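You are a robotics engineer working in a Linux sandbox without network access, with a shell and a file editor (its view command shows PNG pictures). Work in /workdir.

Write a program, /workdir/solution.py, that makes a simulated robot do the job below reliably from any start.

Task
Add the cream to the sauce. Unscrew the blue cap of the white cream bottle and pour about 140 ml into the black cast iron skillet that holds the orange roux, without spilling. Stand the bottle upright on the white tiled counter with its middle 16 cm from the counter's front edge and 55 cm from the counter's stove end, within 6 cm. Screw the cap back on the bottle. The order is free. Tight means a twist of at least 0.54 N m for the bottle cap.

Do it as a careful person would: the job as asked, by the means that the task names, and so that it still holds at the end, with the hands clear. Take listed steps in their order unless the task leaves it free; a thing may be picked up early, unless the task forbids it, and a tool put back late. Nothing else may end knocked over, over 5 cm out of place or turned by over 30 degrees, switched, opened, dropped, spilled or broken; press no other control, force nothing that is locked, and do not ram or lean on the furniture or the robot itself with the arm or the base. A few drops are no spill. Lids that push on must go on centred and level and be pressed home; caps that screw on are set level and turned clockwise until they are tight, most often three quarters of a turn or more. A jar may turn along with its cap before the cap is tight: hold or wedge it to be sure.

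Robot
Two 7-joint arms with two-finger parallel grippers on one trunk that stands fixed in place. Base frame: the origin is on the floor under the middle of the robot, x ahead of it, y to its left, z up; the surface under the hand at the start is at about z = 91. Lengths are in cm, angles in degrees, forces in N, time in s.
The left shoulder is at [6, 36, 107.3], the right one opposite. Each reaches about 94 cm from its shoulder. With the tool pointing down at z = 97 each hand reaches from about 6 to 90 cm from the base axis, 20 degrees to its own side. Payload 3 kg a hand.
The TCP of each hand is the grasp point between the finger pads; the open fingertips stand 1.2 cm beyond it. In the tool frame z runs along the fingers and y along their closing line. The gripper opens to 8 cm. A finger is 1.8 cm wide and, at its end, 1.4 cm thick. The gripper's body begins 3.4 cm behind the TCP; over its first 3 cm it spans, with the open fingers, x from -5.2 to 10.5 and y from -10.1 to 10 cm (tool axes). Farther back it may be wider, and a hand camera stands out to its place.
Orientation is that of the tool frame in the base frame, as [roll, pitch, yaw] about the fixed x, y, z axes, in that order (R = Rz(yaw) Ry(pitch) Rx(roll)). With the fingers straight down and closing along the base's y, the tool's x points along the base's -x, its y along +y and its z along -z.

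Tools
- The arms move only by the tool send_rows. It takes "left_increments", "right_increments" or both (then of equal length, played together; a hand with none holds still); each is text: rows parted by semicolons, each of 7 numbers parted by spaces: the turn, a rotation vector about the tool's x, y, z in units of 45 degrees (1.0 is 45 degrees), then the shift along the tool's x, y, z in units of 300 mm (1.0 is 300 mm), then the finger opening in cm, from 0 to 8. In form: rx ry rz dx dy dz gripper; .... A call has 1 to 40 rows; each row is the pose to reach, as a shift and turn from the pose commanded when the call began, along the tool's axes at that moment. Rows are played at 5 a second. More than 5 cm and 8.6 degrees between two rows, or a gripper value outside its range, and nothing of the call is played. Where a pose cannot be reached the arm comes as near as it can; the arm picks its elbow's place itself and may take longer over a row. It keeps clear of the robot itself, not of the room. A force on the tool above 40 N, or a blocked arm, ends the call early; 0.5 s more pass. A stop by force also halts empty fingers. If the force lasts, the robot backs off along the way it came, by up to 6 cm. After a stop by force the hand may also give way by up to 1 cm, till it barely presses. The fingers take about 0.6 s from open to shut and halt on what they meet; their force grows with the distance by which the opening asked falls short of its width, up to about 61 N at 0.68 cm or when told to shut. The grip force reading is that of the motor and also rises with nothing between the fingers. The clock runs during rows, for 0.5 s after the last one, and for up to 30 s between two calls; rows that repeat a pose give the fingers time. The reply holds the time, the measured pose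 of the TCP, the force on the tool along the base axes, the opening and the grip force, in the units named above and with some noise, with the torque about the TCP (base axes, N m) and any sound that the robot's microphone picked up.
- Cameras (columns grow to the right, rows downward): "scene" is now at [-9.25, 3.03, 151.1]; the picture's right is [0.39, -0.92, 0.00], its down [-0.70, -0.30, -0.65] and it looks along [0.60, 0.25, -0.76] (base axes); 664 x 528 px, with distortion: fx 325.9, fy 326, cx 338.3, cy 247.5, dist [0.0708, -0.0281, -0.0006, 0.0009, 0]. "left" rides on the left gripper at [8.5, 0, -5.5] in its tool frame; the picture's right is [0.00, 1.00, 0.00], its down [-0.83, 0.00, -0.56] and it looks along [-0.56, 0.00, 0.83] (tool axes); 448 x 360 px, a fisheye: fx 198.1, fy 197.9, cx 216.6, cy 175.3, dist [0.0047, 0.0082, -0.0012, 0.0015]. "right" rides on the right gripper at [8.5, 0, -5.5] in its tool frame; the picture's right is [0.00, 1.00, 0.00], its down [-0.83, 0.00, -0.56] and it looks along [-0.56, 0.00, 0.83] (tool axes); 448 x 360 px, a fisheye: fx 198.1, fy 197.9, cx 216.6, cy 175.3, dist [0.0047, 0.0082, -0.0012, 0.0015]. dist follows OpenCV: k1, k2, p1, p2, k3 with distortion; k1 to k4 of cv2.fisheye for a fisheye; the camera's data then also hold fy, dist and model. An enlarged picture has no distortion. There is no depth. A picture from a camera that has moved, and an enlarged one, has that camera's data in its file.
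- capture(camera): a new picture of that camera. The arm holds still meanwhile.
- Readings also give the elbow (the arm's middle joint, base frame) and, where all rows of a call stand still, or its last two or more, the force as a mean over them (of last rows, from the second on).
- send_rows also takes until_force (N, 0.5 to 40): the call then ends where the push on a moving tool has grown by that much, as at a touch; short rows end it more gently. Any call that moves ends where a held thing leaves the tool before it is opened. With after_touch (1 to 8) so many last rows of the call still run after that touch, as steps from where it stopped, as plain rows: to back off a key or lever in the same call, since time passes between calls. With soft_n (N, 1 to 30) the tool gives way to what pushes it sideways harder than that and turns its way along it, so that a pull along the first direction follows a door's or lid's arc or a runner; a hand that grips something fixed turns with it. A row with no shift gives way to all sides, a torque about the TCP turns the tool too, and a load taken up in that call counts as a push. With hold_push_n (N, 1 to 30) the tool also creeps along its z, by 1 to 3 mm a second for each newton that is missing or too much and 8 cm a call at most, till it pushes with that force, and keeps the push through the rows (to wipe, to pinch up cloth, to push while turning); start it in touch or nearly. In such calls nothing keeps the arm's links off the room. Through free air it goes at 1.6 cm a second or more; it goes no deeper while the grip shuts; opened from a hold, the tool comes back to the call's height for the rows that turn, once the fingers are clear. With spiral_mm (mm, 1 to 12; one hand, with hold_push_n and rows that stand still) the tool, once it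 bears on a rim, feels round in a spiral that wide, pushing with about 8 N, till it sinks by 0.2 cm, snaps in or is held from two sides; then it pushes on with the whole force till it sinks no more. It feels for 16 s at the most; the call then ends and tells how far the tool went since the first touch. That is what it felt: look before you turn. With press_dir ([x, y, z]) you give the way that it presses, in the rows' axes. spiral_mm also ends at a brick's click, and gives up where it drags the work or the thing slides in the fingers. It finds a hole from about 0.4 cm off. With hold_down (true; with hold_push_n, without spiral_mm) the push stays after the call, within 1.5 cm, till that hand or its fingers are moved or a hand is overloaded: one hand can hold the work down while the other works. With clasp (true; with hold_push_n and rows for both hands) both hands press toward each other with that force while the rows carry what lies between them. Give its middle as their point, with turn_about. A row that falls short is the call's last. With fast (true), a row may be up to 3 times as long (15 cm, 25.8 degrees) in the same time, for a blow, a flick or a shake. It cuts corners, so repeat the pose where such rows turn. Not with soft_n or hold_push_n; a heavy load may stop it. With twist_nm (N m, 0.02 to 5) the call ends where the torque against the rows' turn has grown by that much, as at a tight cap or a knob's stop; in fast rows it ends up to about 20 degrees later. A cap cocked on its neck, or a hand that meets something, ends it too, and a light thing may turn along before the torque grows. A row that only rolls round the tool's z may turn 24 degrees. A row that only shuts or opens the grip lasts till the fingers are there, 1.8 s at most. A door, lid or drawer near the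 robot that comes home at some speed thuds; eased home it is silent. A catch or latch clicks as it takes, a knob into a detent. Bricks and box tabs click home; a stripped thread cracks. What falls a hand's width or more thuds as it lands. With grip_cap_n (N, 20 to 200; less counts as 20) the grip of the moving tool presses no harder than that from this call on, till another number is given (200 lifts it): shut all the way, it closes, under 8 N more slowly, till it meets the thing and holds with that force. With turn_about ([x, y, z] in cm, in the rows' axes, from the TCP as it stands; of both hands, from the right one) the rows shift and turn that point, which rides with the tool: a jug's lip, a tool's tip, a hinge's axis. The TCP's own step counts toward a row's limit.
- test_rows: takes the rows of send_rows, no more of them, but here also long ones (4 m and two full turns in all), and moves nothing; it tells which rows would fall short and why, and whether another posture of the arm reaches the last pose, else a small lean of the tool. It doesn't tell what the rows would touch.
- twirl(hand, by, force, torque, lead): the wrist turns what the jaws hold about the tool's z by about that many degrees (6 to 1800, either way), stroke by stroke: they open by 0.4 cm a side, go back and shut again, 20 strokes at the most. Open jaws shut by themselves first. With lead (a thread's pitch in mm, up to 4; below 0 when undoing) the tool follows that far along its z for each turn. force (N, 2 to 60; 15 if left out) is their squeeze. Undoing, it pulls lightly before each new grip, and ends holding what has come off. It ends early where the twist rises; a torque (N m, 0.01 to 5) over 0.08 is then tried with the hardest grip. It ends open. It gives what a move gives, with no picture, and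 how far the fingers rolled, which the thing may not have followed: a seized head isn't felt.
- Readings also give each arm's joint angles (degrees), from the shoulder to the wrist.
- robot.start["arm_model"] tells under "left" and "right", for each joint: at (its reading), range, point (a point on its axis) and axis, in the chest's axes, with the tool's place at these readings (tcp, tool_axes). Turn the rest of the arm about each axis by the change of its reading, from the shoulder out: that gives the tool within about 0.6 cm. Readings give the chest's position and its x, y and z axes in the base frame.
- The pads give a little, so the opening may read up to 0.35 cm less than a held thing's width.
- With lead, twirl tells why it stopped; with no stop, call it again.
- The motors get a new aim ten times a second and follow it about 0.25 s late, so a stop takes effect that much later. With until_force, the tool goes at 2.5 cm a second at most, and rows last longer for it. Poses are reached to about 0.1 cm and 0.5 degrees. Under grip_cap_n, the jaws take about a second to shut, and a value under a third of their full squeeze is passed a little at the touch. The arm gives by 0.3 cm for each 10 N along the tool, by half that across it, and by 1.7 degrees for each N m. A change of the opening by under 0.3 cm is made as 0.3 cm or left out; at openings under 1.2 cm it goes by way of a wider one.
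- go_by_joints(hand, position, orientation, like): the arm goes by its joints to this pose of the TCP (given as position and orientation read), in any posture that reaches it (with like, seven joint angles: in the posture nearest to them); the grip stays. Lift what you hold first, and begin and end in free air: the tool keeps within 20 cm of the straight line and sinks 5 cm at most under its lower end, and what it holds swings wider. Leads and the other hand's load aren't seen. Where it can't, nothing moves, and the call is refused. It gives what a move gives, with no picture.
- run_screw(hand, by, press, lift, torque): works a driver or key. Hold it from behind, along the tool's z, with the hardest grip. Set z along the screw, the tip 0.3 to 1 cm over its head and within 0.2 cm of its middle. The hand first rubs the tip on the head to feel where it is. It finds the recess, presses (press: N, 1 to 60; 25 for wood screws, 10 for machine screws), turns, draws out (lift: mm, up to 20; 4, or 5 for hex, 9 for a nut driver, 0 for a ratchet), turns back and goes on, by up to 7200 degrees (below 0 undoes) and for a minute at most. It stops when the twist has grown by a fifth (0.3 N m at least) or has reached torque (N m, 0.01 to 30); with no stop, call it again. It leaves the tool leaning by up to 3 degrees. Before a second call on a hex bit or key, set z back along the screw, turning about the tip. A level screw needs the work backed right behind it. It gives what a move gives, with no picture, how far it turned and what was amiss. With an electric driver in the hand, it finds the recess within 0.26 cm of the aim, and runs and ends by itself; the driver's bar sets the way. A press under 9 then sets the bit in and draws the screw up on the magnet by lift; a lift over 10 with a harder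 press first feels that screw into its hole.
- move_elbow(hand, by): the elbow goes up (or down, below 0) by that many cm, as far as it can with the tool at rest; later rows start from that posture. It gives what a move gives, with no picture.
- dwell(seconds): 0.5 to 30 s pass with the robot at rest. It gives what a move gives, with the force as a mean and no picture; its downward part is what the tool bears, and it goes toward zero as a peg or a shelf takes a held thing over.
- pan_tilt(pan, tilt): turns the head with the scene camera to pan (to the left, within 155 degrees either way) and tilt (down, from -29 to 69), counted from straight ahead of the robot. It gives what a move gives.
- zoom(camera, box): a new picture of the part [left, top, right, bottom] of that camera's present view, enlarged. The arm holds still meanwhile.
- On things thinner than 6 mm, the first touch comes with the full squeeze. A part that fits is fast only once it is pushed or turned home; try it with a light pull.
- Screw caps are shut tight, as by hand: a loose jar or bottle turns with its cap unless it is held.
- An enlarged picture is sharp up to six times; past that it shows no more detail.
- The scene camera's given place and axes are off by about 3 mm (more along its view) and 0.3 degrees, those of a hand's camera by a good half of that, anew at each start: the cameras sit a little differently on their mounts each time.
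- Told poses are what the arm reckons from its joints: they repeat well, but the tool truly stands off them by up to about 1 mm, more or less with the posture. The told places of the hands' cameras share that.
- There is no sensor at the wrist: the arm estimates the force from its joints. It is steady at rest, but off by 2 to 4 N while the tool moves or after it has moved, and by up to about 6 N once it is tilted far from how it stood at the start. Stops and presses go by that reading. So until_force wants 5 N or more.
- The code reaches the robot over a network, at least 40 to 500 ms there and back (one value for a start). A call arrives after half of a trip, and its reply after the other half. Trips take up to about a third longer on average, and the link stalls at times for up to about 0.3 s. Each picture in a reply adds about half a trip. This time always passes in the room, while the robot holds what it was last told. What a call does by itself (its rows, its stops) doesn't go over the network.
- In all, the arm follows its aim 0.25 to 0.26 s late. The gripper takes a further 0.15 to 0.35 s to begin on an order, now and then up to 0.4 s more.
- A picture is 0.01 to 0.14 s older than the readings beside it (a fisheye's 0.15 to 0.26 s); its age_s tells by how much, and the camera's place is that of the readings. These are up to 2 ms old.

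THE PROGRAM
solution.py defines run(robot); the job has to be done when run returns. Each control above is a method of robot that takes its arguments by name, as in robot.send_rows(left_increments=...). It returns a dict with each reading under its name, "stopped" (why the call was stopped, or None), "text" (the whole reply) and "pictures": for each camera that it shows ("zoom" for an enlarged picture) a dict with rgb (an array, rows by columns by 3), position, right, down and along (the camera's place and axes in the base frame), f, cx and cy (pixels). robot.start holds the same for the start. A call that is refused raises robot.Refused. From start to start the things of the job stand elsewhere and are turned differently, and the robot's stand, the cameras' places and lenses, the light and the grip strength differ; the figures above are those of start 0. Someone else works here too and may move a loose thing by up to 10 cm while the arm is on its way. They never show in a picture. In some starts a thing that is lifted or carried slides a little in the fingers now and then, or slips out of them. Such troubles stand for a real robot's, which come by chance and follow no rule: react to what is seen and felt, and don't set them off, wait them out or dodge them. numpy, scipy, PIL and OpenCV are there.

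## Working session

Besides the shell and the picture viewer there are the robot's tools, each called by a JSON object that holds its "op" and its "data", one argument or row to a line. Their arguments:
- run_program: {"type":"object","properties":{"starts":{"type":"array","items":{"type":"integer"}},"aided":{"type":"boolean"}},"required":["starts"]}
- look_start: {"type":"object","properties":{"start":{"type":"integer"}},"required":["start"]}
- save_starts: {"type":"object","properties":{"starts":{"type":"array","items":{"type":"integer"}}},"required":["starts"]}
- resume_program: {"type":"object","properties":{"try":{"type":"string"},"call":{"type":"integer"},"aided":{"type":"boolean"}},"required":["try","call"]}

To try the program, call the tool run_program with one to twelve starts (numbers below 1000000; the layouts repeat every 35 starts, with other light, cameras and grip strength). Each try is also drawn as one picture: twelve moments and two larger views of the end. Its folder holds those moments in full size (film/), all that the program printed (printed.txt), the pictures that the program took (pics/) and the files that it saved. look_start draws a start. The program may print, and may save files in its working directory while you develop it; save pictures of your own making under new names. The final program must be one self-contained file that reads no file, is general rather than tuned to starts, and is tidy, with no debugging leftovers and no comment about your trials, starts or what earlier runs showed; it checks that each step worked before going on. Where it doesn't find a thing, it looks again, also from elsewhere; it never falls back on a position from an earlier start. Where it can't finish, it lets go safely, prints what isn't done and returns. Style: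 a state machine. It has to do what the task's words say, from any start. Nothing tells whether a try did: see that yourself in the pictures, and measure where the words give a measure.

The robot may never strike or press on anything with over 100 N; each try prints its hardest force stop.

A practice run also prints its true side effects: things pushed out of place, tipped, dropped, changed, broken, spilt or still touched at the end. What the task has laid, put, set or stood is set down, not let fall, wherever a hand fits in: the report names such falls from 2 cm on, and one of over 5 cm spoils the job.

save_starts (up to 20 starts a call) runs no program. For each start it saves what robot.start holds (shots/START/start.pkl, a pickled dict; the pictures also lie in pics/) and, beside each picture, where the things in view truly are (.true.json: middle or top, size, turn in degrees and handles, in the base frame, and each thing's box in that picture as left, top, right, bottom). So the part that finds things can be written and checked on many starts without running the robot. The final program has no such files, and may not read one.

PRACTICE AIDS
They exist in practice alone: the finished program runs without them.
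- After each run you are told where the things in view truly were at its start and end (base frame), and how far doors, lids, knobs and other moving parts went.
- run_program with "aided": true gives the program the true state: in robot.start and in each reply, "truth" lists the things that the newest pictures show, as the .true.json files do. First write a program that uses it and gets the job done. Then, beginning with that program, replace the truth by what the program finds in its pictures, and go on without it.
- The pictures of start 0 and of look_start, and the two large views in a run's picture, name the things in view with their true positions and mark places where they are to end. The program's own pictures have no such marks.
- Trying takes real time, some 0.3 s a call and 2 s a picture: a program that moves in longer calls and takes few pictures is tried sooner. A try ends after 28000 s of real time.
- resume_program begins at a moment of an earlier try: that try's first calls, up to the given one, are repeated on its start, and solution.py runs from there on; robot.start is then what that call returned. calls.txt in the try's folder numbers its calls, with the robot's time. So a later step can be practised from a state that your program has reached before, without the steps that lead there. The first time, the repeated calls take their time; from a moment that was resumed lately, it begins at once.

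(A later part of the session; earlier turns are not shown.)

```bash
cd /workdir && ls -la dev runs | head -100 && cat dev/p1_head.py
```

```text
dev:
total 184
drwxr-xr-x 2 agent agent  4096 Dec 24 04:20 .
drwxr-xr-x 8 agent agent  4096 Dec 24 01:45 ..
-rw-r--r-- 1 agent agent  5480 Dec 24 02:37 base.py
-rw-r--r-- 1 agent agent   635 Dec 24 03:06 datagrab.py
-rw-r--r-- 1 agent agent   788 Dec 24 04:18 depth.py
-rw-r--r-- 1 agent agent  1643 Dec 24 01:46 e1.py
-rw-r--r-- 1 agent agent   914 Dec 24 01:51 e2.py
-rw-r--r-- 1 agent agent   686 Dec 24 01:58 e3.py
-rw-r--r-- 1 agent agent  1059 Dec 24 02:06 e4.py
-rw-r--r-- 1 agent agent   796 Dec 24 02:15 e5.py
-rw-r--r-- 1 agent agent   489 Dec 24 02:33 e6.py
-rw-r--r-- 1 agent agent   430 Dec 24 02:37 e7.py
-rw-r--r-- 1 agent agent  1164 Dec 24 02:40 e8.py
-rw-r--r-- 1 agent agent   818 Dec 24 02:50 e9.py
-rw-r--r-- 1 agent agent  1537 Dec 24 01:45 kin.py
-rw-r--r-- 1 agent agent   654 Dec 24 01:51 mont.py
-rw-r--r-- 1 agent agent    69 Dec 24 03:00 nopour.py
-rw-r--r-- 1 agent agent 18561 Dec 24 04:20 p1_head.py
-rw-r--r-- 1 agent agent  4290 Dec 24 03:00 p2_rig.py
-rw-r--r-- 1 agent agent 14067 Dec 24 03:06 p3_job.py
-rw-r--r-- 1 agent agent  2751 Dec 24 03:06 p9_dev.py
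-rw-r--r-- 1 agent agent  1098 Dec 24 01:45 t1.py
-rw-r--r-- 1 agent agent   574 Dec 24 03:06 t10.py
-rw-r--r-- 1 agent agent  1437 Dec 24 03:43 t11.py
-rw-r--r-- 1 agent agent  1879 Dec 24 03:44 t12.py
-rw-r--r-- 1 agent agent  1487 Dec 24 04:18 t13.py
-rw-r--r-- 1 agent agent   590 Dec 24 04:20 t14.py
-rw-r--r-- 1 agent agent  1526 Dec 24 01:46 t2.py
-rw-r--r-- 1 agent agent   549 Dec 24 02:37 t3.py
-rw-r--r-- 1 agent agent  1589 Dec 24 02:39 t4.py
-rw-r--r-- 1 agent agent  1108 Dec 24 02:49 t5.py
-rw-r--r-- 1 agent agent   742 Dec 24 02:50 t6.py
-rw-r--r-- 1 agent agent   590 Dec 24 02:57 t7.py
-rw-r--r-- 1 agent agent  1086 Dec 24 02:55 t8.py
-rw-r--r-- 1 agent agent   702 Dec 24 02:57 t9.py
-rw-r--r-- 1 agent agent   652 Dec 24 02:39 vis.py
-rw-r--r-- 1 agent agent  1524 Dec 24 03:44 x1.py

runs:
total 84
drwxr-xr-x 21 agent agent 4096 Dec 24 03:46 .
drwxr-xr-x  8 agent agent 4096 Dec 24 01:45 ..
drwxr-xr-x  4 agent agent 4096 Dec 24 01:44 003_start0
drwxr-xr-x  4 agent agent 4096 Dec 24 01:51 004_start0
drwxr-xr-x  4 agent agent 4096 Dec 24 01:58 005_start0
drwxr-xr-x  3 agent agent 4096 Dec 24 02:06 006_start0
drwxr-xr-x  4 agent agent 4096 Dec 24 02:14 007_start0
drwxr-xr-x  4 agent agent 4096 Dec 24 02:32 008_start0
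drwxr-xr-x  3 agent agent 4096 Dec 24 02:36 009_start0
drwxr-xr-x  4 agent agent 4096 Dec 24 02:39 010_start0
drwxr-xr-x  4 agent agent 4096 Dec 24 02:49 011_start0
drwxr-xr-x  4 agent agent 4096 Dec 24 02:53 012_start0
drwxr-xr-x  4 agent agent 4096 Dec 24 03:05 013_start1
drwxr-xr-x  4 agent agent 4096 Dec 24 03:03 013_start6
drwxr-xr-x  4 agent agent 4096 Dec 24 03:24 014_start2
drwxr-xr-x  4 agent agent 4096 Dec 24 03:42 014_start26
drwxr-xr-x  4 agent agent 4096 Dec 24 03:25 014_start3
drwxr-xr-x  4 agent agent 4096 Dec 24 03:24 014_start4
drwxr-xr-x  4 agent agent 4096 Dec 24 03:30 014_start6
drwxr-xr-x  4 agent agent 4096 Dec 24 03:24 014_start7
drwxr-xr-x  4 agent agent 4096 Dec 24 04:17 015_start3
"""Adds cream to the sauce in the skillet, then leaves the bottle capped at its place.

Lengths are in cm, angles in degrees, volumes in ml; places are in the robot's base frame.
"""
from collections import Counter

import cv2
import numpy as np
from scipy import ndimage
from scipy.optimize import brentq, least_squares
from scipy.spatial.transform import Rotation, Slerp

# The job
DOSE = 140.0
DOSE_SLACK = 12.0
FROM_FRONT = 16.0
FROM_STOVE = 55.0
PLACE_SLACK = 5.0
TIGHT = 0.8
COUNTER_Z = 91.0

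# The bottle; heights count from its foot
BODY_R = 3.75
BORE_R = 3.65
MOUTH_R = 1.95
MOUTH_H = 18.14
NECK_LENGTH = 2.0
FILM = 0.1
CAP_R = 2.4
CAP_THICK = 1.5
CAP_H = 17.67
BORE_PROFILE = ([0.0, NECK_LENGTH, 3.0, 4.3, 5.3, 17.9], [MOUTH_R, MOUTH_R, 2.75, 3.45, BORE_R, BORE_R])

# The skillet
PAN_R = 12.75
PAN_H = 5.0
PAN_HANDLE = 26.0

# The grippers
SIDES = {"left": 1.0, "right": -1.0}
OPEN = 8.0
AROUND_CAP = 6.0
REACH = 93.4
CARRY_H = 17.6
CARRY_LIFT = 4.8
HOLD_H = 6.5
HOLD_DEPTH = 0.45
HOLD_HEADING = 100.0
TWIST_H = 18.0
TWIST_HEADING = 190.0

UP = np.array([0.0, 0.0, 1.0])


# ---------------------------------------------------------------- geometry

def unit(v):
    return v / np.linalg.norm(v, axis=-1, keepdims=True)


def level_dir(heading):
    """Horizontal unit vector(s) at a heading."""
    a = np.radians(heading)
    return np.stack([np.cos(a), np.sin(a), np.zeros_like(a)], axis=-1)


def heading_of(v):
    return float(np.degrees(np.arctan2(v[1], v[0])))


def at_height(point, z):
    return np.array([point[0], point[1], z])


def gap(a, b):
    """Distance between two points as seen from above."""
    return float(np.hypot(a[0] - b[0], a[1] - b[1]))


def turn(axis, angle):
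    return Rotation.from_rotvec(np.radians(angle) * axis).as_matrix()


def tool_axes(heading, dip):
    """The fingers point along the heading, dipped under the horizontal, with the camera on top."""
    ahead, left = level_dir(heading), level_dir(heading + 90.0)
    return turn(left, dip) @ np.column_stack([UP, -left, ahead])


def circle(axis, radius, count):
    u = unit(np.cross(axis, np.eye(3)[np.argmin(np.abs(axis))]))
    a = np.linspace(0.0, 2 * np.pi, count, endpoint=False)[:, None]
    return radius * (np.cos(a) * u + np.sin(a) * np.cross(axis, u))


def path(poses, step, swing):
    """Poses from the first through the others, eased at both ends, at most step cm and swing degrees apart."""
    points = np.array([point for point, _ in poses], float)
    turns = Rotation.from_matrix([axes for _, axes in poses])
    legs = np.maximum(np.linalg.norm(np.diff(points, axis=0), axis=1) / step,
                      np.degrees((turns[1:] * turns[:-1].inv()).magnitude()) / swing)
    marks = np.r_[0, np.cumsum(legs + 1e-3)]
    rows = np.arange(1, np.ceil(marks[-1]) + 3)
    pace = np.minimum(np.minimum(rows, rows[::-1]), 3)
    stations = np.cumsum(pace) / pace.sum() * marks[-1]
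    places = np.column_stack([np.interp(stations, marks, c) for c in points.T])
    return list(zip(places, Slerp(marks, turns)(stations).as_matrix()))


# ---------------------------------------------------------------- cameras

def project(cam, points):
    """Pixels (column, row) at which a camera sees points."""
    d = np.asarray(points, float) - cam["position"]
    x, y, z = d @ cam["right"], d @ cam["down"], d @ cam["along"]
    k = cam.get("dist")
    if cam.get("model") == "fisheye":
        r = np.hypot(x, y) + 1e-12
        t = np.arctan2(r, z)
        scale = t * (1 + k[0] * t**2 + k[1] * t**4 + k[2] * t**6 + k[3] * t**8) / r
        x, y = x * scale, y * scale
    else:
        z = np.maximum(z, 1e-3)
        x, y = x / z, y / z
        if k is not None:
            r2 = np.minimum(x * x + y * y, 2.5)
            scale = 1 + k[0] * r2 + k[1] * r2**2 + k[4] * r2**3
            x, y = x * scale, y * scale
    return np.stack([cam["cx"] + cam["f"] * x, cam["cy"] + cam.get("fy", cam["f"]) * y], axis=-1)


def ray(cam, pixel):
    """Unit vector from a camera through a pixel."""
    x = (pixel[0] - cam["cx"]) / cam["f"]
    y = (pixel[1] - cam["cy"]) / cam.get("fy", cam["f"])
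    side = unit(x * cam["right"] + (y + 1e-9) * cam["down"])
    t = np.linspace(0.0, 1.45, 600)[:, None]
    fan = np.cos(t) * cam["along"] + np.sin(t) * side
    middle = np.array([cam["cx"], cam["cy"]])
    reach = np.linalg.norm(project(cam, cam["position"] + fan) - middle, axis=1)
    t = np.interp(np.linalg.norm(pixel - middle), reach, t[:, 0])
    return np.cos(t) * cam["along"] + np.sin(t) * side


def sample(image, pixels):
    """Image values at a grid of pixels; nan outside the image."""
    pixels = np.clip(pixels, -1e4, 1e4).astype(np.float32)
    return cv2.remap(image.astype(np.float32), pixels[..., 0], pixels[..., 1], cv2.INTER_LINEAR,
                     borderMode=cv2.BORDER_CONSTANT, borderValue=(np.nan,) * 4)


def grid(origin, first, second, a, b):
    """Points origin + a * first + b * second, with a along the rows and b along the columns."""
    return origin + a[:, None, None] * first + b[None, :, None] * second


def log_brightness(pic, blur=0.7):
    return np.log(cv2.GaussianBlur(pic["rgb"].astype(np.float32).mean(axis=2), (0, 0), blur) + 6.0)


def blueness(pic, blur=0.7):
    """Log ratio of blue to red; zero on white and grey things, whatever the camera's colour cast."""
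    rgb = cv2.GaussianBlur((pic["rgb"] / pic["white"]).astype(np.float32), (0, 0), blur) + 8.0
    return np.log(rgb[..., 2] / rgb[..., 0])


def white_of(pic):
    """The colour cast of a wide picture, from its bright parts."""
    rgb = pic["rgb"].reshape(-1, 3).astype(float)
    rgb = rgb[rgb.max(axis=1) < 252]
    white = np.median(rgb[rgb[:, 2] >= np.percentile(rgb[:, 2], 85)], axis=0)
    return white / white.mean()


def disc(radius):
    size = 2 * int(radius) + 1
    return cv2.getStructuringElement(cv2.MORPH_ELLIPSE, (size, size))


def peak(scores):
    return np.unravel_index(np.argmax(scores), scores.shape)


# ---------------------------------------------------------------- finding things

def find_front_edge(pic):
    """A point of the counter's front edge and the heading that leads from it to the wall."""
    light = log_brightness(pic)
    depths, across = np.arange(5.0, 50.0, 0.25), np.arange(-35.0, 25.0, 0.5)
    white = np.percentile(light, 80)
    best, found = 0.4, None
    for heading in np.arange(-20.0, 20.1, 0.5):
        inward = level_dir(heading)
        view = sample(light, project(pic, grid(COUNTER_Z * UP, inward, level_dir(heading + 90), depths, across)))
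        edge = np.clip(np.nan_to_num(view[26:-8] - view[22:-12]), -0.2, 0.3).mean(axis=1)
        over_cupboard = np.median(np.nan_to_num(view[28:-6] - view[:-34]), axis=1)
        uneven = np.median(np.abs(np.nan_to_num(view[34:] - view[26:-8])), axis=1)
        too_dark = np.maximum(white - 0.25 - np.median(np.nan_to_num(view[28:-6]), axis=1), 0.0)
        score = 2 * edge + np.minimum(over_cupboard, 0.3) - uneven - 2 * too_dark
        if score.max() > best:
            best, found = score.max(), (COUNTER_Z * UP + depths[24 + score.argmax()] * inward, heading)
    return found


def find_counter(pic):
    """The counter's front corner at the stove, and the heading from its front edge to the wall.

    The stove is told by its pair of burners; the counter ends where tile changes to enamel before them.
    """
    edge = find_front_edge(pic)
    if edge is None:
        return None
    origin, heading = edge
    inward, leftward = level_dir(heading), level_dir(heading + 90)
    cell = 0.25
    depths, across = np.arange(5.0, 70.0, cell), np.arange(-15.0, 95.0, cell)
    pixels = project(pic, grid(origin, inward, leftward, depths, across))
    light, blue = sample(log_brightness(pic), pixels), sample(blueness(pic), pixels)

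    filled = np.nan_to_num(light, nan=np.nanmedian(light))
    core = cv2.dilate(cv2.GaussianBlur(filled, (0, 0), 1.0 / cell), disc(2.0 / cell))
    around = [ndimage.shift(filled, 8.5 / cell * level_dir(h)[:2], order=0, mode="nearest") for h in range(0, 360, 20)]
    burner = np.percentile(around, 35, axis=0) - core
    front, back = (burner[np.abs(depths - depth) < 8].max(axis=0) for depth in (20, 54))
    pair = front + ndimage.maximum_filter1d(back, int(5 / cell))
    if min(front[pair.argmax()], pair.max() - front[pair.argmax()]) < 0.3:
        return None

    tile = (light - 3 * blue)[depths < 55]
    step = np.median(np.nan_to_num(tile[:, :-6] - tile[:, 6:]), axis=0)
    places = across[3:-3]
    step[np.abs(across[pair.argmax()] - 16.5 - places) > 3] = 0
    if step.max() < 0.03:
        return None
    return origin + places[step.argmax()] * leftward, heading


def fit_skillet(pic, rough):
    """The middle of the skillet's rim, sought near a rough place, and the heading of its handle."""
    light = log_brightness(pic)
    headings = np.arange(0.0, 360.0, 4.0)
    spokes = level_dir(headings)
    shifts = np.arange(-7.0, 7.01, 0.25)
    middles = grid(at_height(rough, COUNTER_Z + PAN_H), level_dir(0.0), level_dir(90.0), shifts, shifts)
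    middles = middles.reshape(-1, 1, 3)
    inside, outside = (sample(light, project(pic, middles + r * spokes)) for r in (PAN_R - 0.4, PAN_R + 0.4))
    rim = np.clip(np.nan_to_num(outside - inside), -0.5, 1.0).mean(axis=1)
    DBG.append(rim.max().round(2).item())
    if rim.max() < 0.33:
        return None
    middle = middles[rim.argmax(), 0]
    bars = middle + np.arange(PAN_R + 2, PAN_HANDLE - 3)[:, None, None] * spokes
    dark = np.nan_to_num(sample(light, project(pic, bars - 0.5 * UP)), nan=6.0).mean(axis=0)
    return middle, headings[dark.argmin()]


def find_skillet(pic):
    """The black rim round the largest pool of orange on the counter."""
    cell = 0.5
    xs, ys = np.arange(5.0, 85.0, cell), np.arange(-55.0, 65.0, cell)
    plane = grid((COUNTER_Z + 1.5) * UP, level_dir(0.0), level_dir(90.0), xs, ys)
    pixels = project(pic, plane)
    light, blue = sample(log_brightness(pic), pixels), sample(blueness(pic), pixels)
    white = light > np.nanpercentile(light, 70)
    orange = (blue < np.median(blue[white]) - 0.5) & (light > np.median(light[white]) - 0.85)
    pool = disc(8.5 / cell).astype(np.float32)
    cover = cv2.filter2D(orange.astype(np.float32), -1, pool / pool.sum(), borderType=cv2.BORDER_CONSTANT)
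    while cover.max() > 0.15:
        rough = plane[peak(cover)]
        cover[np.linalg.norm(plane - rough, axis=2) < 10] = 0
        skillet = fit_skillet(pic, rough)
        if skillet:
            return skillet
    return None


def blue_spots(pic):
    """Pixels of a wide picture that may show the cap, likeliest first."""
    light = log_brightness(pic, 1.5)
    score = blueness(pic, 1.5) - 0.3 * np.maximum(light - np.percentile(light, 80) + 0.9, 0.0)
    rows, columns = np.nonzero((score == ndimage.maximum_filter(score, 31)) & (score > 0.16))
    return [np.array([columns[i], rows[i]], float) for i in np.argsort(-score[rows, columns])[:4]]


def blue_blobs(pic):
    """Solid blue patches: the ray to each and the distance that a cap would have there."""
    blue = blueness(pic, 1.0)
    for threshold in (0.17, 0.35, 0.0):
        mask = cv2.morphologyEx((blue > threshold).astype(np.uint8), cv2.MORPH_OPEN, disc(2))
        outlines, _ = cv2.findContours(mask, cv2.RETR_EXTERNAL, cv2.CHAIN_APPROX_SIMPLE)
        for outline in sorted(outlines, key=cv2.contourArea, reverse=True)[:3]:
            hull = cv2.convexHull(outline)[:, 0]
            if cv2.contourArea(outline) > max(0.85 * cv2.contourArea(hull), 0.05 * cv2.arcLength(hull, True)**2):
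                rays = np.array([ray(pic, pixel) for pixel in hull])
                spread = np.linalg.norm(rays[:, None] - rays[None], axis=2).max() + 1 / pic["f"]
                middle = (hull.min(axis=0) + hull.max(axis=0)) / 2
                yield ray(pic, middle), np.hypot(2 * CAP_R, 0.6 * CAP_THICK) / spread


def fit_cap(pic, middle, axis, may_lean):
    """Fits the cap's outline to the border of the blue area; gives the cap's middle and axis."""
    rgb = cv2.GaussianBlur(pic["rgb"].astype(np.float32), (0, 0), 0.8)
    blue = blueness(pic, 1.0)
    side_is_blue = unit(pic["position"] - middle) @ axis < 0.78  # from higher up it mirrors the bottle
    for span in (0.3, 0.15, 0.07, 0.07):
        rim = circle(axis, CAP_R, 64)
        rings = [0.97 * rim + 0.5 * CAP_THICK * axis, rim + 0.4 * CAP_THICK * axis, rim - 0.5 * CAP_THICK * axis]
        shape = np.vstack(rings if side_is_blue else rings[:2])
        corners = shape[cv2.convexHull(project(pic, middle + shape).astype(np.float32), returnPoints=False)[:, 0]]
        corners = np.vstack([corners, corners[:1]])
        run = np.r_[0, np.cumsum(np.linalg.norm(np.diff(project(pic, middle + corners), axis=0), axis=1))]
        stations = np.linspace(0, run[-1], 90, endpoint=False)
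        outline = np.column_stack([np.interp(stations, run, c) for c in corners.T])
        pixels = project(pic, middle + outline)
        along = unit(np.roll(pixels, -1, axis=0) - np.roll(pixels, 1, axis=0))
        normals = np.column_stack([along[:, 1], -along[:, 0]])
        normals *= np.sign(np.sum(normals * (pixels - pixels.mean(axis=0))))
        size = run[-1] / (2 * np.pi)
        if not 8 < size < len(rgb):
            return None
        steps = np.arange(-(span * size + 4), span * size + 4, 0.5)
        lines = pixels[:, None] + steps[None, :, None] * normals[:, None]
        fall = -ndimage.gaussian_filter1d(np.clip(sample(blue, lines), -0.25, 0.6), 3, axis=1, order=1)
        change = np.linalg.norm(ndimage.gaussian_filter1d(sample(rgb, lines), 1.5, axis=1, order=1), axis=2)
        fall, change = np.nan_to_num(fall), np.nan_to_num(change)
        near = np.abs(steps - steps[fall.argmax(axis=1)][:, None] - 1.0) <= 2.5
        edges = pixels + steps[(change * near).argmax(axis=1)][:, None] * normals
        seen = fall.max(axis=1) > 0.015
        if seen.mean() < 0.45:
            return None

        def misfit(guess):
            moved = guess[:3] + outline + may_lean * np.cross(guess[3:], outline)
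            return np.r_[np.sum((project(pic, moved) - edges) * normals, axis=1)[seen] / size, 0.1 * guess[3:]]

        fit = least_squares(misfit, np.r_[middle, 0, 0, 0], loss="cauchy", f_scale=span / 6)
        middle, axis = fit.x[:3], unit(axis + np.cross(fit.x[3:], axis))
    agreeing = np.sum(np.abs(fit.fun[:-3]) < 0.025 + 0.5 / size)
    DBG.append(agreeing.item())
    return (middle, axis) if agreeing > 0.6 * len(outline) else None


def find_cap(pic, may_lean):
    """The middle and axis of the cap in an enlarged picture of a hand's camera."""
    for way, distance in blue_blobs(pic):
        cap = 6 < distance < 45 and fit_cap(pic, pic["position"] + distance * way, UP, may_lean)
        if cap:
            return cap
    return None


def fit_mouth(pic, guess):
    """The middle of the upright open bottle's rim, seen from above."""
    light = log_brightness(pic, 1.0)
    spokes = circle(UP, 1.0, 72)
    shifts = np.arange(-1.5, 1.51, 0.05)
    middles = np.vstack([grid(guess + dz * UP, level_dir(0.0), level_dir(90.0), shifts, shifts).reshape(-1, 1, 3)
                         for dz in (-0.3, 0.0, 0.3)])
    lip, inside = (sample(light, project(pic, middles + r * spokes)) for r in (MOUTH_R + 0.05, MOUTH_R - 0.08))
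    middle = middles[np.clip(np.nan_to_num(lip - inside), -0.2, 0.2).mean(axis=1).argmax(), 0]
    for span in (0.16, 0.08):
        points = middle + (MOUTH_R + np.arange(-span, span, 0.005))[None, :, None] * spokes[:, None]
        lines = project(pic, points)
        rise = np.nan_to_num(ndimage.gaussian_filter1d(np.exp(sample(light, lines)), 3, axis=1, order=1))
        edges = lines[np.arange(len(spokes)), rise.argmax(axis=1)]
        outward = unit(lines[:, -1] - lines[:, 0])
        fit = least_squares(lambda m: np.sum((project(pic, m + MOUTH_R * spokes) - edges) * outward, axis=1),
                            middle, loss="cauchy", f_scale=0.7)
        middle = fit.x
    return middle if np.mean(np.abs(fit.fun) < 1.2) > 0.6 else None


def level_points(pic, mouth):
    """Where the inner wall, followed downward, gives way most sharply to the darker surface of the cream."""
    eye, step = pic["position"], 0.025
    depths = np.arange(5.0, 17.0, step)
    wall = mouth + circle(UP, BORE_R, 180)[None] - depths[:, None, None] * UP
    visible = np.ones(wall.shape[:2], bool)
    for z in (mouth[2], mouth[2] - NECK_LENGTH + 0.2):
        crossing = eye + (wall - eye) * ((z - eye[2]) / (wall[..., 2:] - eye[2]))
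        visible &= np.linalg.norm((crossing - mouth)[..., :2], axis=2) < MOUTH_R - 0.05
    view = sample(log_brightness(pic, 0.5), project(pic, wall))
    fall = -np.nan_to_num(ndimage.gaussian_filter(view, (5, 1), order=(1, 0))) / step * visible
    sharpness = fall.max(axis=0)
    columns = np.nonzero(sharpness > max(0.45 * np.percentile(sharpness, 85), 0.3))[0]
    return wall[fall.argmax(axis=0)[columns], columns]


def fit_level(pics, mouth, wet):
    """How far the cream stands under the rim; on a wet wall the line seen is the foot of the film."""
    points = [level_points(pic, mouth) for pic in pics]
    eyes = np.vstack([np.tile(pic["position"], (len(found), 1)) for pic, found in zip(pics, points)])
    points = np.vstack(points)
    if len(points) < 50:
        return None

    def misfit(guess):
        onto = (mouth[2] - guess[2] - eyes[:, 2:]) / (points - eyes)[:, 2:]
        offsets = (eyes + onto * (points - eyes) - mouth)[:, :2] - guess[:2]
        return np.r_[np.linalg.norm(offsets, axis=1) - BORE_R + wet * FILM, 0.2 * guess[:2]]

    starts = np.percentile(mouth[2] - points[:, 2], (20, 50, 80))
    fit = min((least_squares(misfit, [0, 0, depth], loss="cauchy", f_scale=0.03) for depth in starts),
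              key=lambda fit: fit.cost)
    agreeing = np.abs(fit.fun[:-2]) < 0.04
    DBG.append((fit.x,agreeing.sum().item(),len(points)))
    return fit.x[2] if agreeing.sum() > max(45, 0.5 * len(points)) and np.hypot(*fit.x[:2]) < 1.0 else None


# ---------------------------------------------------------------- the cream

def cream_under(drop, tilt):
    """Cream in the tilted bottle when its surface lies so far under the lowest point of the rim."""
    step = 0.05
    depths = np.arange(step / 2, BORE_PROFILE[0][-1], step)
    radii = np.interp(depths, *BORE_PROFILE)
    t = np.radians(max(tilt, 1.0))
    x = np.clip(((depths * np.cos(t) - drop) / np.sin(t) - MOUTH_R) / radii, -1.0, 1.0)
    return float(np.sum(radii**2 * (np.arccos(-x) + x * np.sqrt(1 - x * x))) * step)
DBG=[]
```

```bash
cd /workdir && cat dev/p2_rig.py dev/p3_job.py
```

```text
# ---------------------------------------------------------------- the robot

class Stuck(Exception):
    """The job cannot go on."""


class Rig:
    """The robot's controls in terms of poses; a pose is a place and a matrix with the tool's axes as columns."""

    def __init__(self, robot):
        self.robot = robot
        self.readings = dict(robot.start)
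        self.jaws = {hand: OPEN for hand in SIDES}
        self.views = {name: dict(pic, white=white_of(pic)) for name, pic in robot.start["pictures"].items()}
        self.view_poses = {hand: self.pose(hand) for hand in SIDES}
        self.shoulders = {hand: np.add(robot.start["arm_model"][hand]["point"][0], robot.start["chest position"])
                          for hand in SIDES}

    def call(self, control, **arguments):
        reply = getattr(self.robot, control)(**arguments)
        self.readings.update(reply)
        return reply

    def pose(self, hand):
        axes = Rotation.from_euler("xyz", self.readings[hand + "_orientation"], degrees=True).as_matrix()
        return np.array(self.readings[hand + "_position"], float), axes

    def holds(self, hand, radius):
        return self.jaws[hand] == 0 and -0.5 < self.readings[hand + "_width"] - 2 * radius < 0.2

    def play(self, paths, **options):
        """Plays a list of poses for each given hand; tells why it stopped early, if it did."""
        count = max(map(len, paths.values()))
        for first in range(0, count, 40):
            rows = {}
            for hand, poses in paths.items():
                here, axes = self.pose(hand)
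                poses = (poses + poses[-1:] * (count - len(poses)))[first:first + 40]
                numbers = [[*Rotation.from_matrix(axes.T @ a).as_rotvec(degrees=True) / 45, *axes.T @ (p - here) / 30,
                            self.jaws[hand]] for p, a in poses]
                rows[hand + "_increments"] = "; ".join(" ".join(f"{n:.5f}" for n in row) for row in numbers)
            stopped = self.call("send_rows", **rows, **options)["stopped"]
            if stopped:
                return stopped
        return None

    def move_all(self, stops, step=4.5, swing=8.0, **options):
        paths = {hand: path([self.pose(hand), *poses], step, swing) + [poses[-1]] for hand, poses in stops.items()}
        return self.play(paths, **options)

    def move(self, hand, *stops, **options):
        return self.move_all({hand: stops}, **options)

    def shift(self, hand, offset, **options):
        here, axes = self.pose(hand)
        return self.move(hand, (here + offset, axes), **options)

    def grip(self, hand, force):
        self.jaws[hand] = 0.0
        self.play({hand: [self.pose(hand)] * 2}, grip_cap_n=force)

    def release(self, hand, opening=OPEN):
        self.jaws[hand] = opening
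        self.play({hand: [self.pose(hand)] * 2})

    def capture(self, camera):
        pic = self.call("capture", camera=camera)["pictures"][camera]
        self.views[camera] = dict(pic, white=self.views[camera]["white"])
        if camera in SIDES:
            self.view_poses[camera] = self.pose(camera)
        return self.views[camera]

    def camera(self, name):
        """A camera's data as it stands now."""
        view = self.views[name]
        if name not in SIDES:
            return view
        (then, old_axes), (now, axes) = self.view_poses[name], self.pose(name)
        change = axes @ old_axes.T
        return dict(view, position=now + change @ (view["position"] - then),
                    **{key: change @ view[key] for key in ("right", "down", "along")})

    def zoom(self, name, point, radius):
        """An enlarged picture of what lies within a radius of a point."""
        camera = self.camera(name)
        size = np.array(camera["rgb"].shape[1::-1])
        share = 2 * radius * camera["f"] / np.linalg.norm(point - camera["position"]) / size[1]
        half = np.clip(share, 1 / 6, 0.95) * size / 2
        middle = np.clip(project(camera, point), half, size - half)
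        box = [int(v) for v in np.r_[middle - half, middle + half]]
        return dict(self.call("zoom", camera=name, box=box)["pictures"]["zoom"], white=camera["white"])

    def face(self, pan, tilt):
        self.call("pan_tilt", pan=pan, tilt=tilt)
        return self.capture("scene")


# ---------------------------------------------------------------- the job

class Job:
    """A state machine: each state does one step, checks it, and returns the state that follows."""

    VISITS = 6

    def __init__(self, robot):
        self.rig = Rig(robot)
        self.visits = Counter()
        self.goal = self.inward = self.pan = self.handle = None
        self.cap = None
        self.carrier = "right"
        self.mouth_in_hand = np.array([MOUTH_H - HOLD_H, 0.0, HOLD_DEPTH])
        self.cap_in_hand = None
        self.full = self.left_over = None
        self.tilt = None
        self.brim = 0.65
        self.capped = True
        self.placed = False

    def run(self):
        state = self.survey
        try:
            while state:
                self.visits[state.__name__] += 1
                if self.visits[state.__name__] > self.VISITS:
                    raise Stuck(f"the step '{state.__name__}' keeps failing")
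                state = state()
        except (Stuck, self.rig.robot.Refused) as reason:
            print(f"Stopped: {reason}")
        self.report()

    @property
    def poured(self):
        return 0.0 if self.full is None else self.full - self.left_over

    @property
    def dosed(self):
        return self.poured > DOSE - DOSE_SLACK

    def report(self):
        print(f"Poured about {self.poured:.0f} ml.")
        for done, what in ((self.dosed, "pouring the cream"), (self.capped, "screwing the cap on"),
                           (self.placed, "standing the bottle at its place")):
            if not done:
                print(f"Not done: {what}.")

    # ---- poses

    def rest(self, hand):
        if hand == "left":
            return np.array([42.0, 36.0, 124.0]), tool_axes(TWIST_HEADING, 90.0)
        return np.array([42.0, -36.0, 120.0]), tool_axes(80.0, 0.0)

    def fetch_axes(self):
        heading = heading_of(self.cap - self.rig.shoulders[self.carrier])
        bend = np.interp(gap(self.cap, self.rig.shoulders[self.carrier]), [40, 88, REACH], [45, 15, 12])
        return tool_axes(heading - SIDES[self.carrier] * bend, 0.0)

    def mouth(self):
        here, axes = self.rig.pose("right")
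        return here + axes @ self.mouth_in_hand

    def spot(self):
        """The place nearest to the goal that leaves room between the bottle and the skillet."""
        shifts = np.arange(-3.0, 3.1, 0.5)
        spots = grid(self.goal, level_dir(0.0), level_dir(90.0), shifts, shifts).reshape(-1, 3)
        offsets = spots - at_height(self.pan, COUNTER_Z)
        handle = np.clip(offsets @ level_dir(self.handle), 0, PAN_HANDLE)[:, None] * level_dir(self.handle)
        room = np.minimum(np.linalg.norm(offsets, axis=1) - PAN_R, np.linalg.norm(offsets - handle, axis=1) - 1)
        away = np.linalg.norm(spots - self.goal, axis=1)
        return spots[np.argmax(np.minimum(room, BODY_R + 2.5) - 0.3 * away - 10 * (away > 3.5))]

    # ---- looking

    def look_at_cap(self, hand, guess, radius=5.0):
        """The middle of the cap as a hand's camera sees it, first sought near a guess."""
        rig = self.rig
        for attempt in range(3):
            cap = find_cap(rig.zoom(hand, guess, radius))
            if cap is not None:
                return cap
            if attempt == 0:
                wide = rig.capture(hand)
                guesses = [wide["position"] + distance * way for way, distance in blue_blobs(wide) if distance < 45]
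            if not guesses:
                return None
            guess = guesses.pop(0)
        return None

    def spy_cap(self, wide):
        """The middle of the cap on the standing bottle, as the head's camera sees it."""
        for pixel in blue_spots(wide):
            pic = self.rig.zoom("scene", wide["position"] + 100 * ray(wide, pixel), 14.0)
            for way, distance in blue_blobs(pic):
                standing = (COUNTER_Z + CAP_H + 0.5 - pic["position"][2]) / way[2]
                if 0.85 < distance / standing < 1.2:
                    return pic["position"] + standing * way
        return None

    def clear_view(self, attempt):
        self.rig.move_all({hand: [self.rest(hand)] for hand in SIDES})
        return self.rig.face(*[(10, 45), (25, 42), (-10, 42), (0, 55), (5, 30)][attempt % 5])

    # ---- states

    def survey(self):
        attempt = self.visits["survey"]
        wide = self.rig.views["scene"] if attempt == 1 else self.clear_view(attempt - 2)
        counter, skillet = find_counter(wide), find_skillet(wide)
        if counter:
            corner, heading = counter
            self.inward = level_dir(heading)
            self.goal = corner + FROM_FRONT * self.inward - FROM_STOVE * level_dir(heading + 90)
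        if skillet:
            self.pan, self.handle = skillet
        return self.survey if self.goal is None or self.pan is None else self.find_bottle

    def find_bottle(self):
        attempt = self.visits["find_bottle"]
        self.cap = self.spy_cap(self.rig.views["scene"] if attempt == 1 else self.clear_view(attempt - 2))
        return self.find_bottle if self.cap is None else self.approach

    def approach(self):
        rig = self.rig
        right, left = (gap(self.cap, rig.shoulders[hand]) for hand in ("right", "left"))
        self.carrier, other = ("right", "left") if right < max(left, REACH - 5) else ("left", "right")
        side, axes = SIDES[self.carrier], self.fetch_axes()
        ready = np.array([52.0, side * 20.0, 121.0]), tool_axes(-side * 60.0, 0.0)
        rig.move_all({self.carrier: [ready, (self.cap - 13 * axes[:, 2] + 2.5 * UP, axes)], other: [self.rest(other)]})
        return self.grip_cap

    def grip_cap(self):
        rig, hand = self.rig, self.carrier
        self.cap = self.look_at_cap(hand, self.cap, 7.0)
        if self.cap is None:
            return self.retreat
        if gap(self.cap, rig.shoulders[hand]) > REACH + 1:
            return self.retreat
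        axes = self.fetch_axes()
        rig.move(hand, (self.cap - 6 * axes[:, 2], axes), step=3.0)
        near = self.look_at_cap(hand, self.cap, 4.0)
        if near is not None and gap(near, self.cap) < 1.5:
            self.cap = near
            rig.move(hand, (self.cap - 0.1 * axes[:, 2] + (CARRY_H - CAP_H) * UP, axes), step=2.0)
            rig.grip(hand, 45)
            if rig.holds(hand, CAP_R):
                return self.carry
            rig.release(hand)
        rig.shift(hand, 2.5 * UP - 6 * axes[:, 2])
        return self.grip_cap

    def retreat(self):
        hand = self.carrier
        here, axes = self.rig.pose(hand)
        self.rig.move(hand, (at_height(here - 6 * axes[:, 2], 118.0), axes))
        return self.find_bottle

    def carry(self):
        rig, hand = self.rig, self.carrier
        here, axes = rig.pose(hand)
        high = max(COUNTER_Z + CARRY_H + CARRY_LIFT, here[2] + 2)
        lifted = at_height(here - self.inward, high)
        rig.move(hand, (lifted, axes), step=1.5)
        if rig.holds(hand, CAP_R):
            end_axes = tool_axes(HOLD_HEADING if hand == "right" else HOLD_HEADING - 180, 0.0)
            spot = self.spot()
            out = lifted - np.clip((lifted - spot) @ self.inward, 0, 16) * self.inward
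            rig.move(hand, (out, axes), (at_height(spot, high), end_axes), step=3.0, swing=5.0)
        if rig.holds(hand, CAP_R):
            self.set_down(hand, CARRY_H)
        here, axes = rig.pose(hand)
        self.cap = at_height(here + 0.1 * axes[:, 2], COUNTER_Z + CAP_H)
        arrived = rig.holds(hand, CAP_R)
        rig.release(hand)
        rig.shift(hand, -8 * axes[:, 2], step=3.0)
        if not arrived:
            return self.grip_cap
        if hand == "left":
            rig.move(hand, (at_height(here - 16 * axes[:, 2], 120.0), axes), self.rest(hand))
        return self.verify if self.dosed else self.hold_body

    def set_down(self, hand, height):
        """Lowers the bottle, held at that height, until the counter bears it."""
        rig = self.rig
        here, axes = rig.pose(hand)
        rig.move(hand, (at_height(here, COUNTER_Z + height + 1.5), axes), step=2.0)
        for _ in range(3):
            stopped = rig.move(hand, (at_height(here, COUNTER_Z + height - 1.5), axes), step=0.3, until_force=8)
            if not stopped or rig.pose(hand)[0][2] < COUNTER_Z + height + 0.5:
                return

    def hold_body(self):
        rig = self.rig
        views = [tool_axes(HOLD_HEADING + 55, 0.0), tool_axes(HOLD_HEADING, 0.0)]
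        seen = []
        for axes in views:
            rig.move("right", (self.cap - 11 * axes[:, 2] + 2 * UP, axes))
            seen.append(self.look_at_cap("right", self.cap, 4.0))
            if seen[-1] is None or gap(seen[-1], self.goal) > PLACE_SLACK:
                self.carrier = "right"
                return self.retreat
            self.cap = at_height(seen[-1], COUNTER_Z + CAP_H)
        # The camera's mounting error turns with the hand, so two views from different sides reveal it.
        error = np.r_[0, np.linalg.solve((views[1] - views[0])[:2, 1:], (seen[1] - seen[0])[:2])]
        if np.linalg.norm(error) > 0.9:
            return self.hold_body
        self.cap -= axes @ error
        ahead = axes[:, 2]
        grasp = at_height(self.cap, COUNTER_Z + HOLD_H) - HOLD_DEPTH * ahead
        rig.move("right", (grasp - 6 * ahead, axes))
        rig.move("right", (grasp, axes), step=1.0)
        rig.grip("right", 200)
        if rig.holds("right", BODY_R):
            return self.uncap
        rig.release("right")
        rig.shift("right", -8 * ahead, step=1.5)
        return self.hold_body

    def uncap(self):
        rig, axes = self.rig, tool_axes(TWIST_HEADING, 90.0)
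        twist = self.mouth() + (TWIST_H - MOUTH_H) * UP
        rig.jaws["left"] = AROUND_CAP
        rig.move("left", (twist + 10 * UP, axes), (twist + 4 * UP, axes))
        self.look_at_cap("left", self.cap, 4.0)
        rig.move("left", (twist, axes), step=1.2)
        rig.call("twirl", hand="left", by=-900, force=30, torque=2.5, lead=-3)
        rig.jaws["left"] = 0.0
        if not rig.holds("left", CAP_R):
            return self.uncap
        here, turned = rig.pose("left")
        self.cap_in_hand = turned.T @ at_height(self.mouth() - here, 0.0)
        self.capped = False
        rig.shift("left", 3 * UP, step=0.5, until_force=12, grip_cap_n=30)
        return self.gauge

    def gauge(self):
        rig, axes = self.rig, tool_axes(TWIST_HEADING, 90.0)
        mouth = self.mouth()
        here, now = rig.pose("left")
        lens = axes @ now.T @ (rig.camera("left")["position"] - here)
        evidence = np.zeros_like(LEVEL_DEPTHS)
        for slant in (22, 14, 29, 8):
            eye = mouth + 10 * (UP + np.tan(np.radians(slant)) * axes[:, 0])
            rig.move("left", (eye - lens, axes))
            pic = rig.zoom("left", mouth, 2.8)
            seen = fit_mouth(pic, mouth)
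            if seen is not None:
                evidence += level_evidence(pic, seen)
            if evidence.max() > 0.6:
                break
        else:
            return self.gauge
        self.left_over = cream_under(LEVEL_DEPTHS[evidence.argmax()], 0.0)
        if self.full is None:
            self.full = self.left_over
        return self.recap if self.dosed else self.pour

    def pour(self):
        rig = self.rig
        rig.move("left", (rig.pose("left")[0] + 6 * UP, self.rest("left")[1]), self.rest("left"))
        stand = rig.pose("right")
        rig.shift("right", 6.5 * UP, step=2.0)
        self.pan, self.handle = find_skillet(rig.capture("scene")) or (self.pan, self.handle)
        heading = 125.0
        lip = self.mouth_in_hand + [0.0, 0.0, MOUTH_R]

        def tipped(tilt):
            axes, t = tool_axes(heading, tilt), np.radians(tilt)
            height = 1.5 + MOUTH_H * max(np.cos(t), 0.0) + (BODY_R - MOUTH_R) * np.sin(t)
            return self.pan - 2 * level_dir(heading) + height * UP - axes @ lip, axes

        if self.tilt:
            self.brim = brentq(lambda brim: cream_under(-brim, self.tilt) - self.left_over, -3.0, 5.0)
        self.tilt = brentq(lambda tilt: cream_under(-self.brim, tilt) - (self.full - DOSE), 30.0, 130.0)
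        rig.move("right", tipped(45.0), step=3.0, swing=6.0)
        rig.play({"right": [tipped(t) for t in np.r_[np.arange(47.0, self.tilt, 2.0), self.tilt]]})
        rig.call("dwell", seconds=5)
        rig.play({"right": [tipped(t) for t in np.r_[np.arange(self.tilt - 4, 45.0, -6.0), 45.0, 45.0]]})
        rig.move("right", (stand[0] + 6.5 * UP, stand[1]), step=3.0, swing=6.0)
        self.set_down("right", HOLD_H)
        rig.move("left", (self.mouth() + 10 * UP, self.rest("left")[1]))
        return self.gauge

    def recap(self):
        rig, axes = self.rig, tool_axes(TWIST_HEADING, 90.0)
        twist = self.mouth() + (TWIST_H - MOUTH_H) * UP - axes @ self.cap_in_hand
        rig.move("left", (twist + 4 * UP, axes), (twist + 2.2 * UP, axes), step=2.0)
        rig.move("left", (twist - 0.5 * UP, axes), step=0.25, until_force=6)
        if rig.pose("left")[0][2] > twist[2] + 0.95:
            rig.play({"left": [rig.pose("left")] * 3}, hold_push_n=6, spiral_mm=4)
        reply = rig.call("twirl", hand="left", by=720, force=18, torque=TIGHT, lead=3)
        self.capped = "torque" in (reply["stopped"] or "") and reply["fingers rolled"] > 120
        rig.jaws["left"] = 7.0
        return self.withdraw

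    def withdraw(self):
        rig = self.rig
        here, axes = rig.pose("left")
        rig.move("left", (here + 9 * UP, axes), self.rest("left"))
        self.cap = at_height(self.mouth(), COUNTER_Z + CAP_H)
        rig.release("right")
        here, axes = rig.pose("right")
        rig.shift("right", -5 * axes[:, 2], step=1.0)
        rig.move("right", (here - 10 * axes[:, 2], axes), (self.cap - 16 * axes[:, 2], axes))
        return self.verify

    def verify(self):
        self.cap = self.look_at_cap("right", self.cap)
        self.placed = self.cap is not None and gap(self.cap, self.goal) < PLACE_SLACK
        return None


def run(robot):
    Job(robot).run()
```

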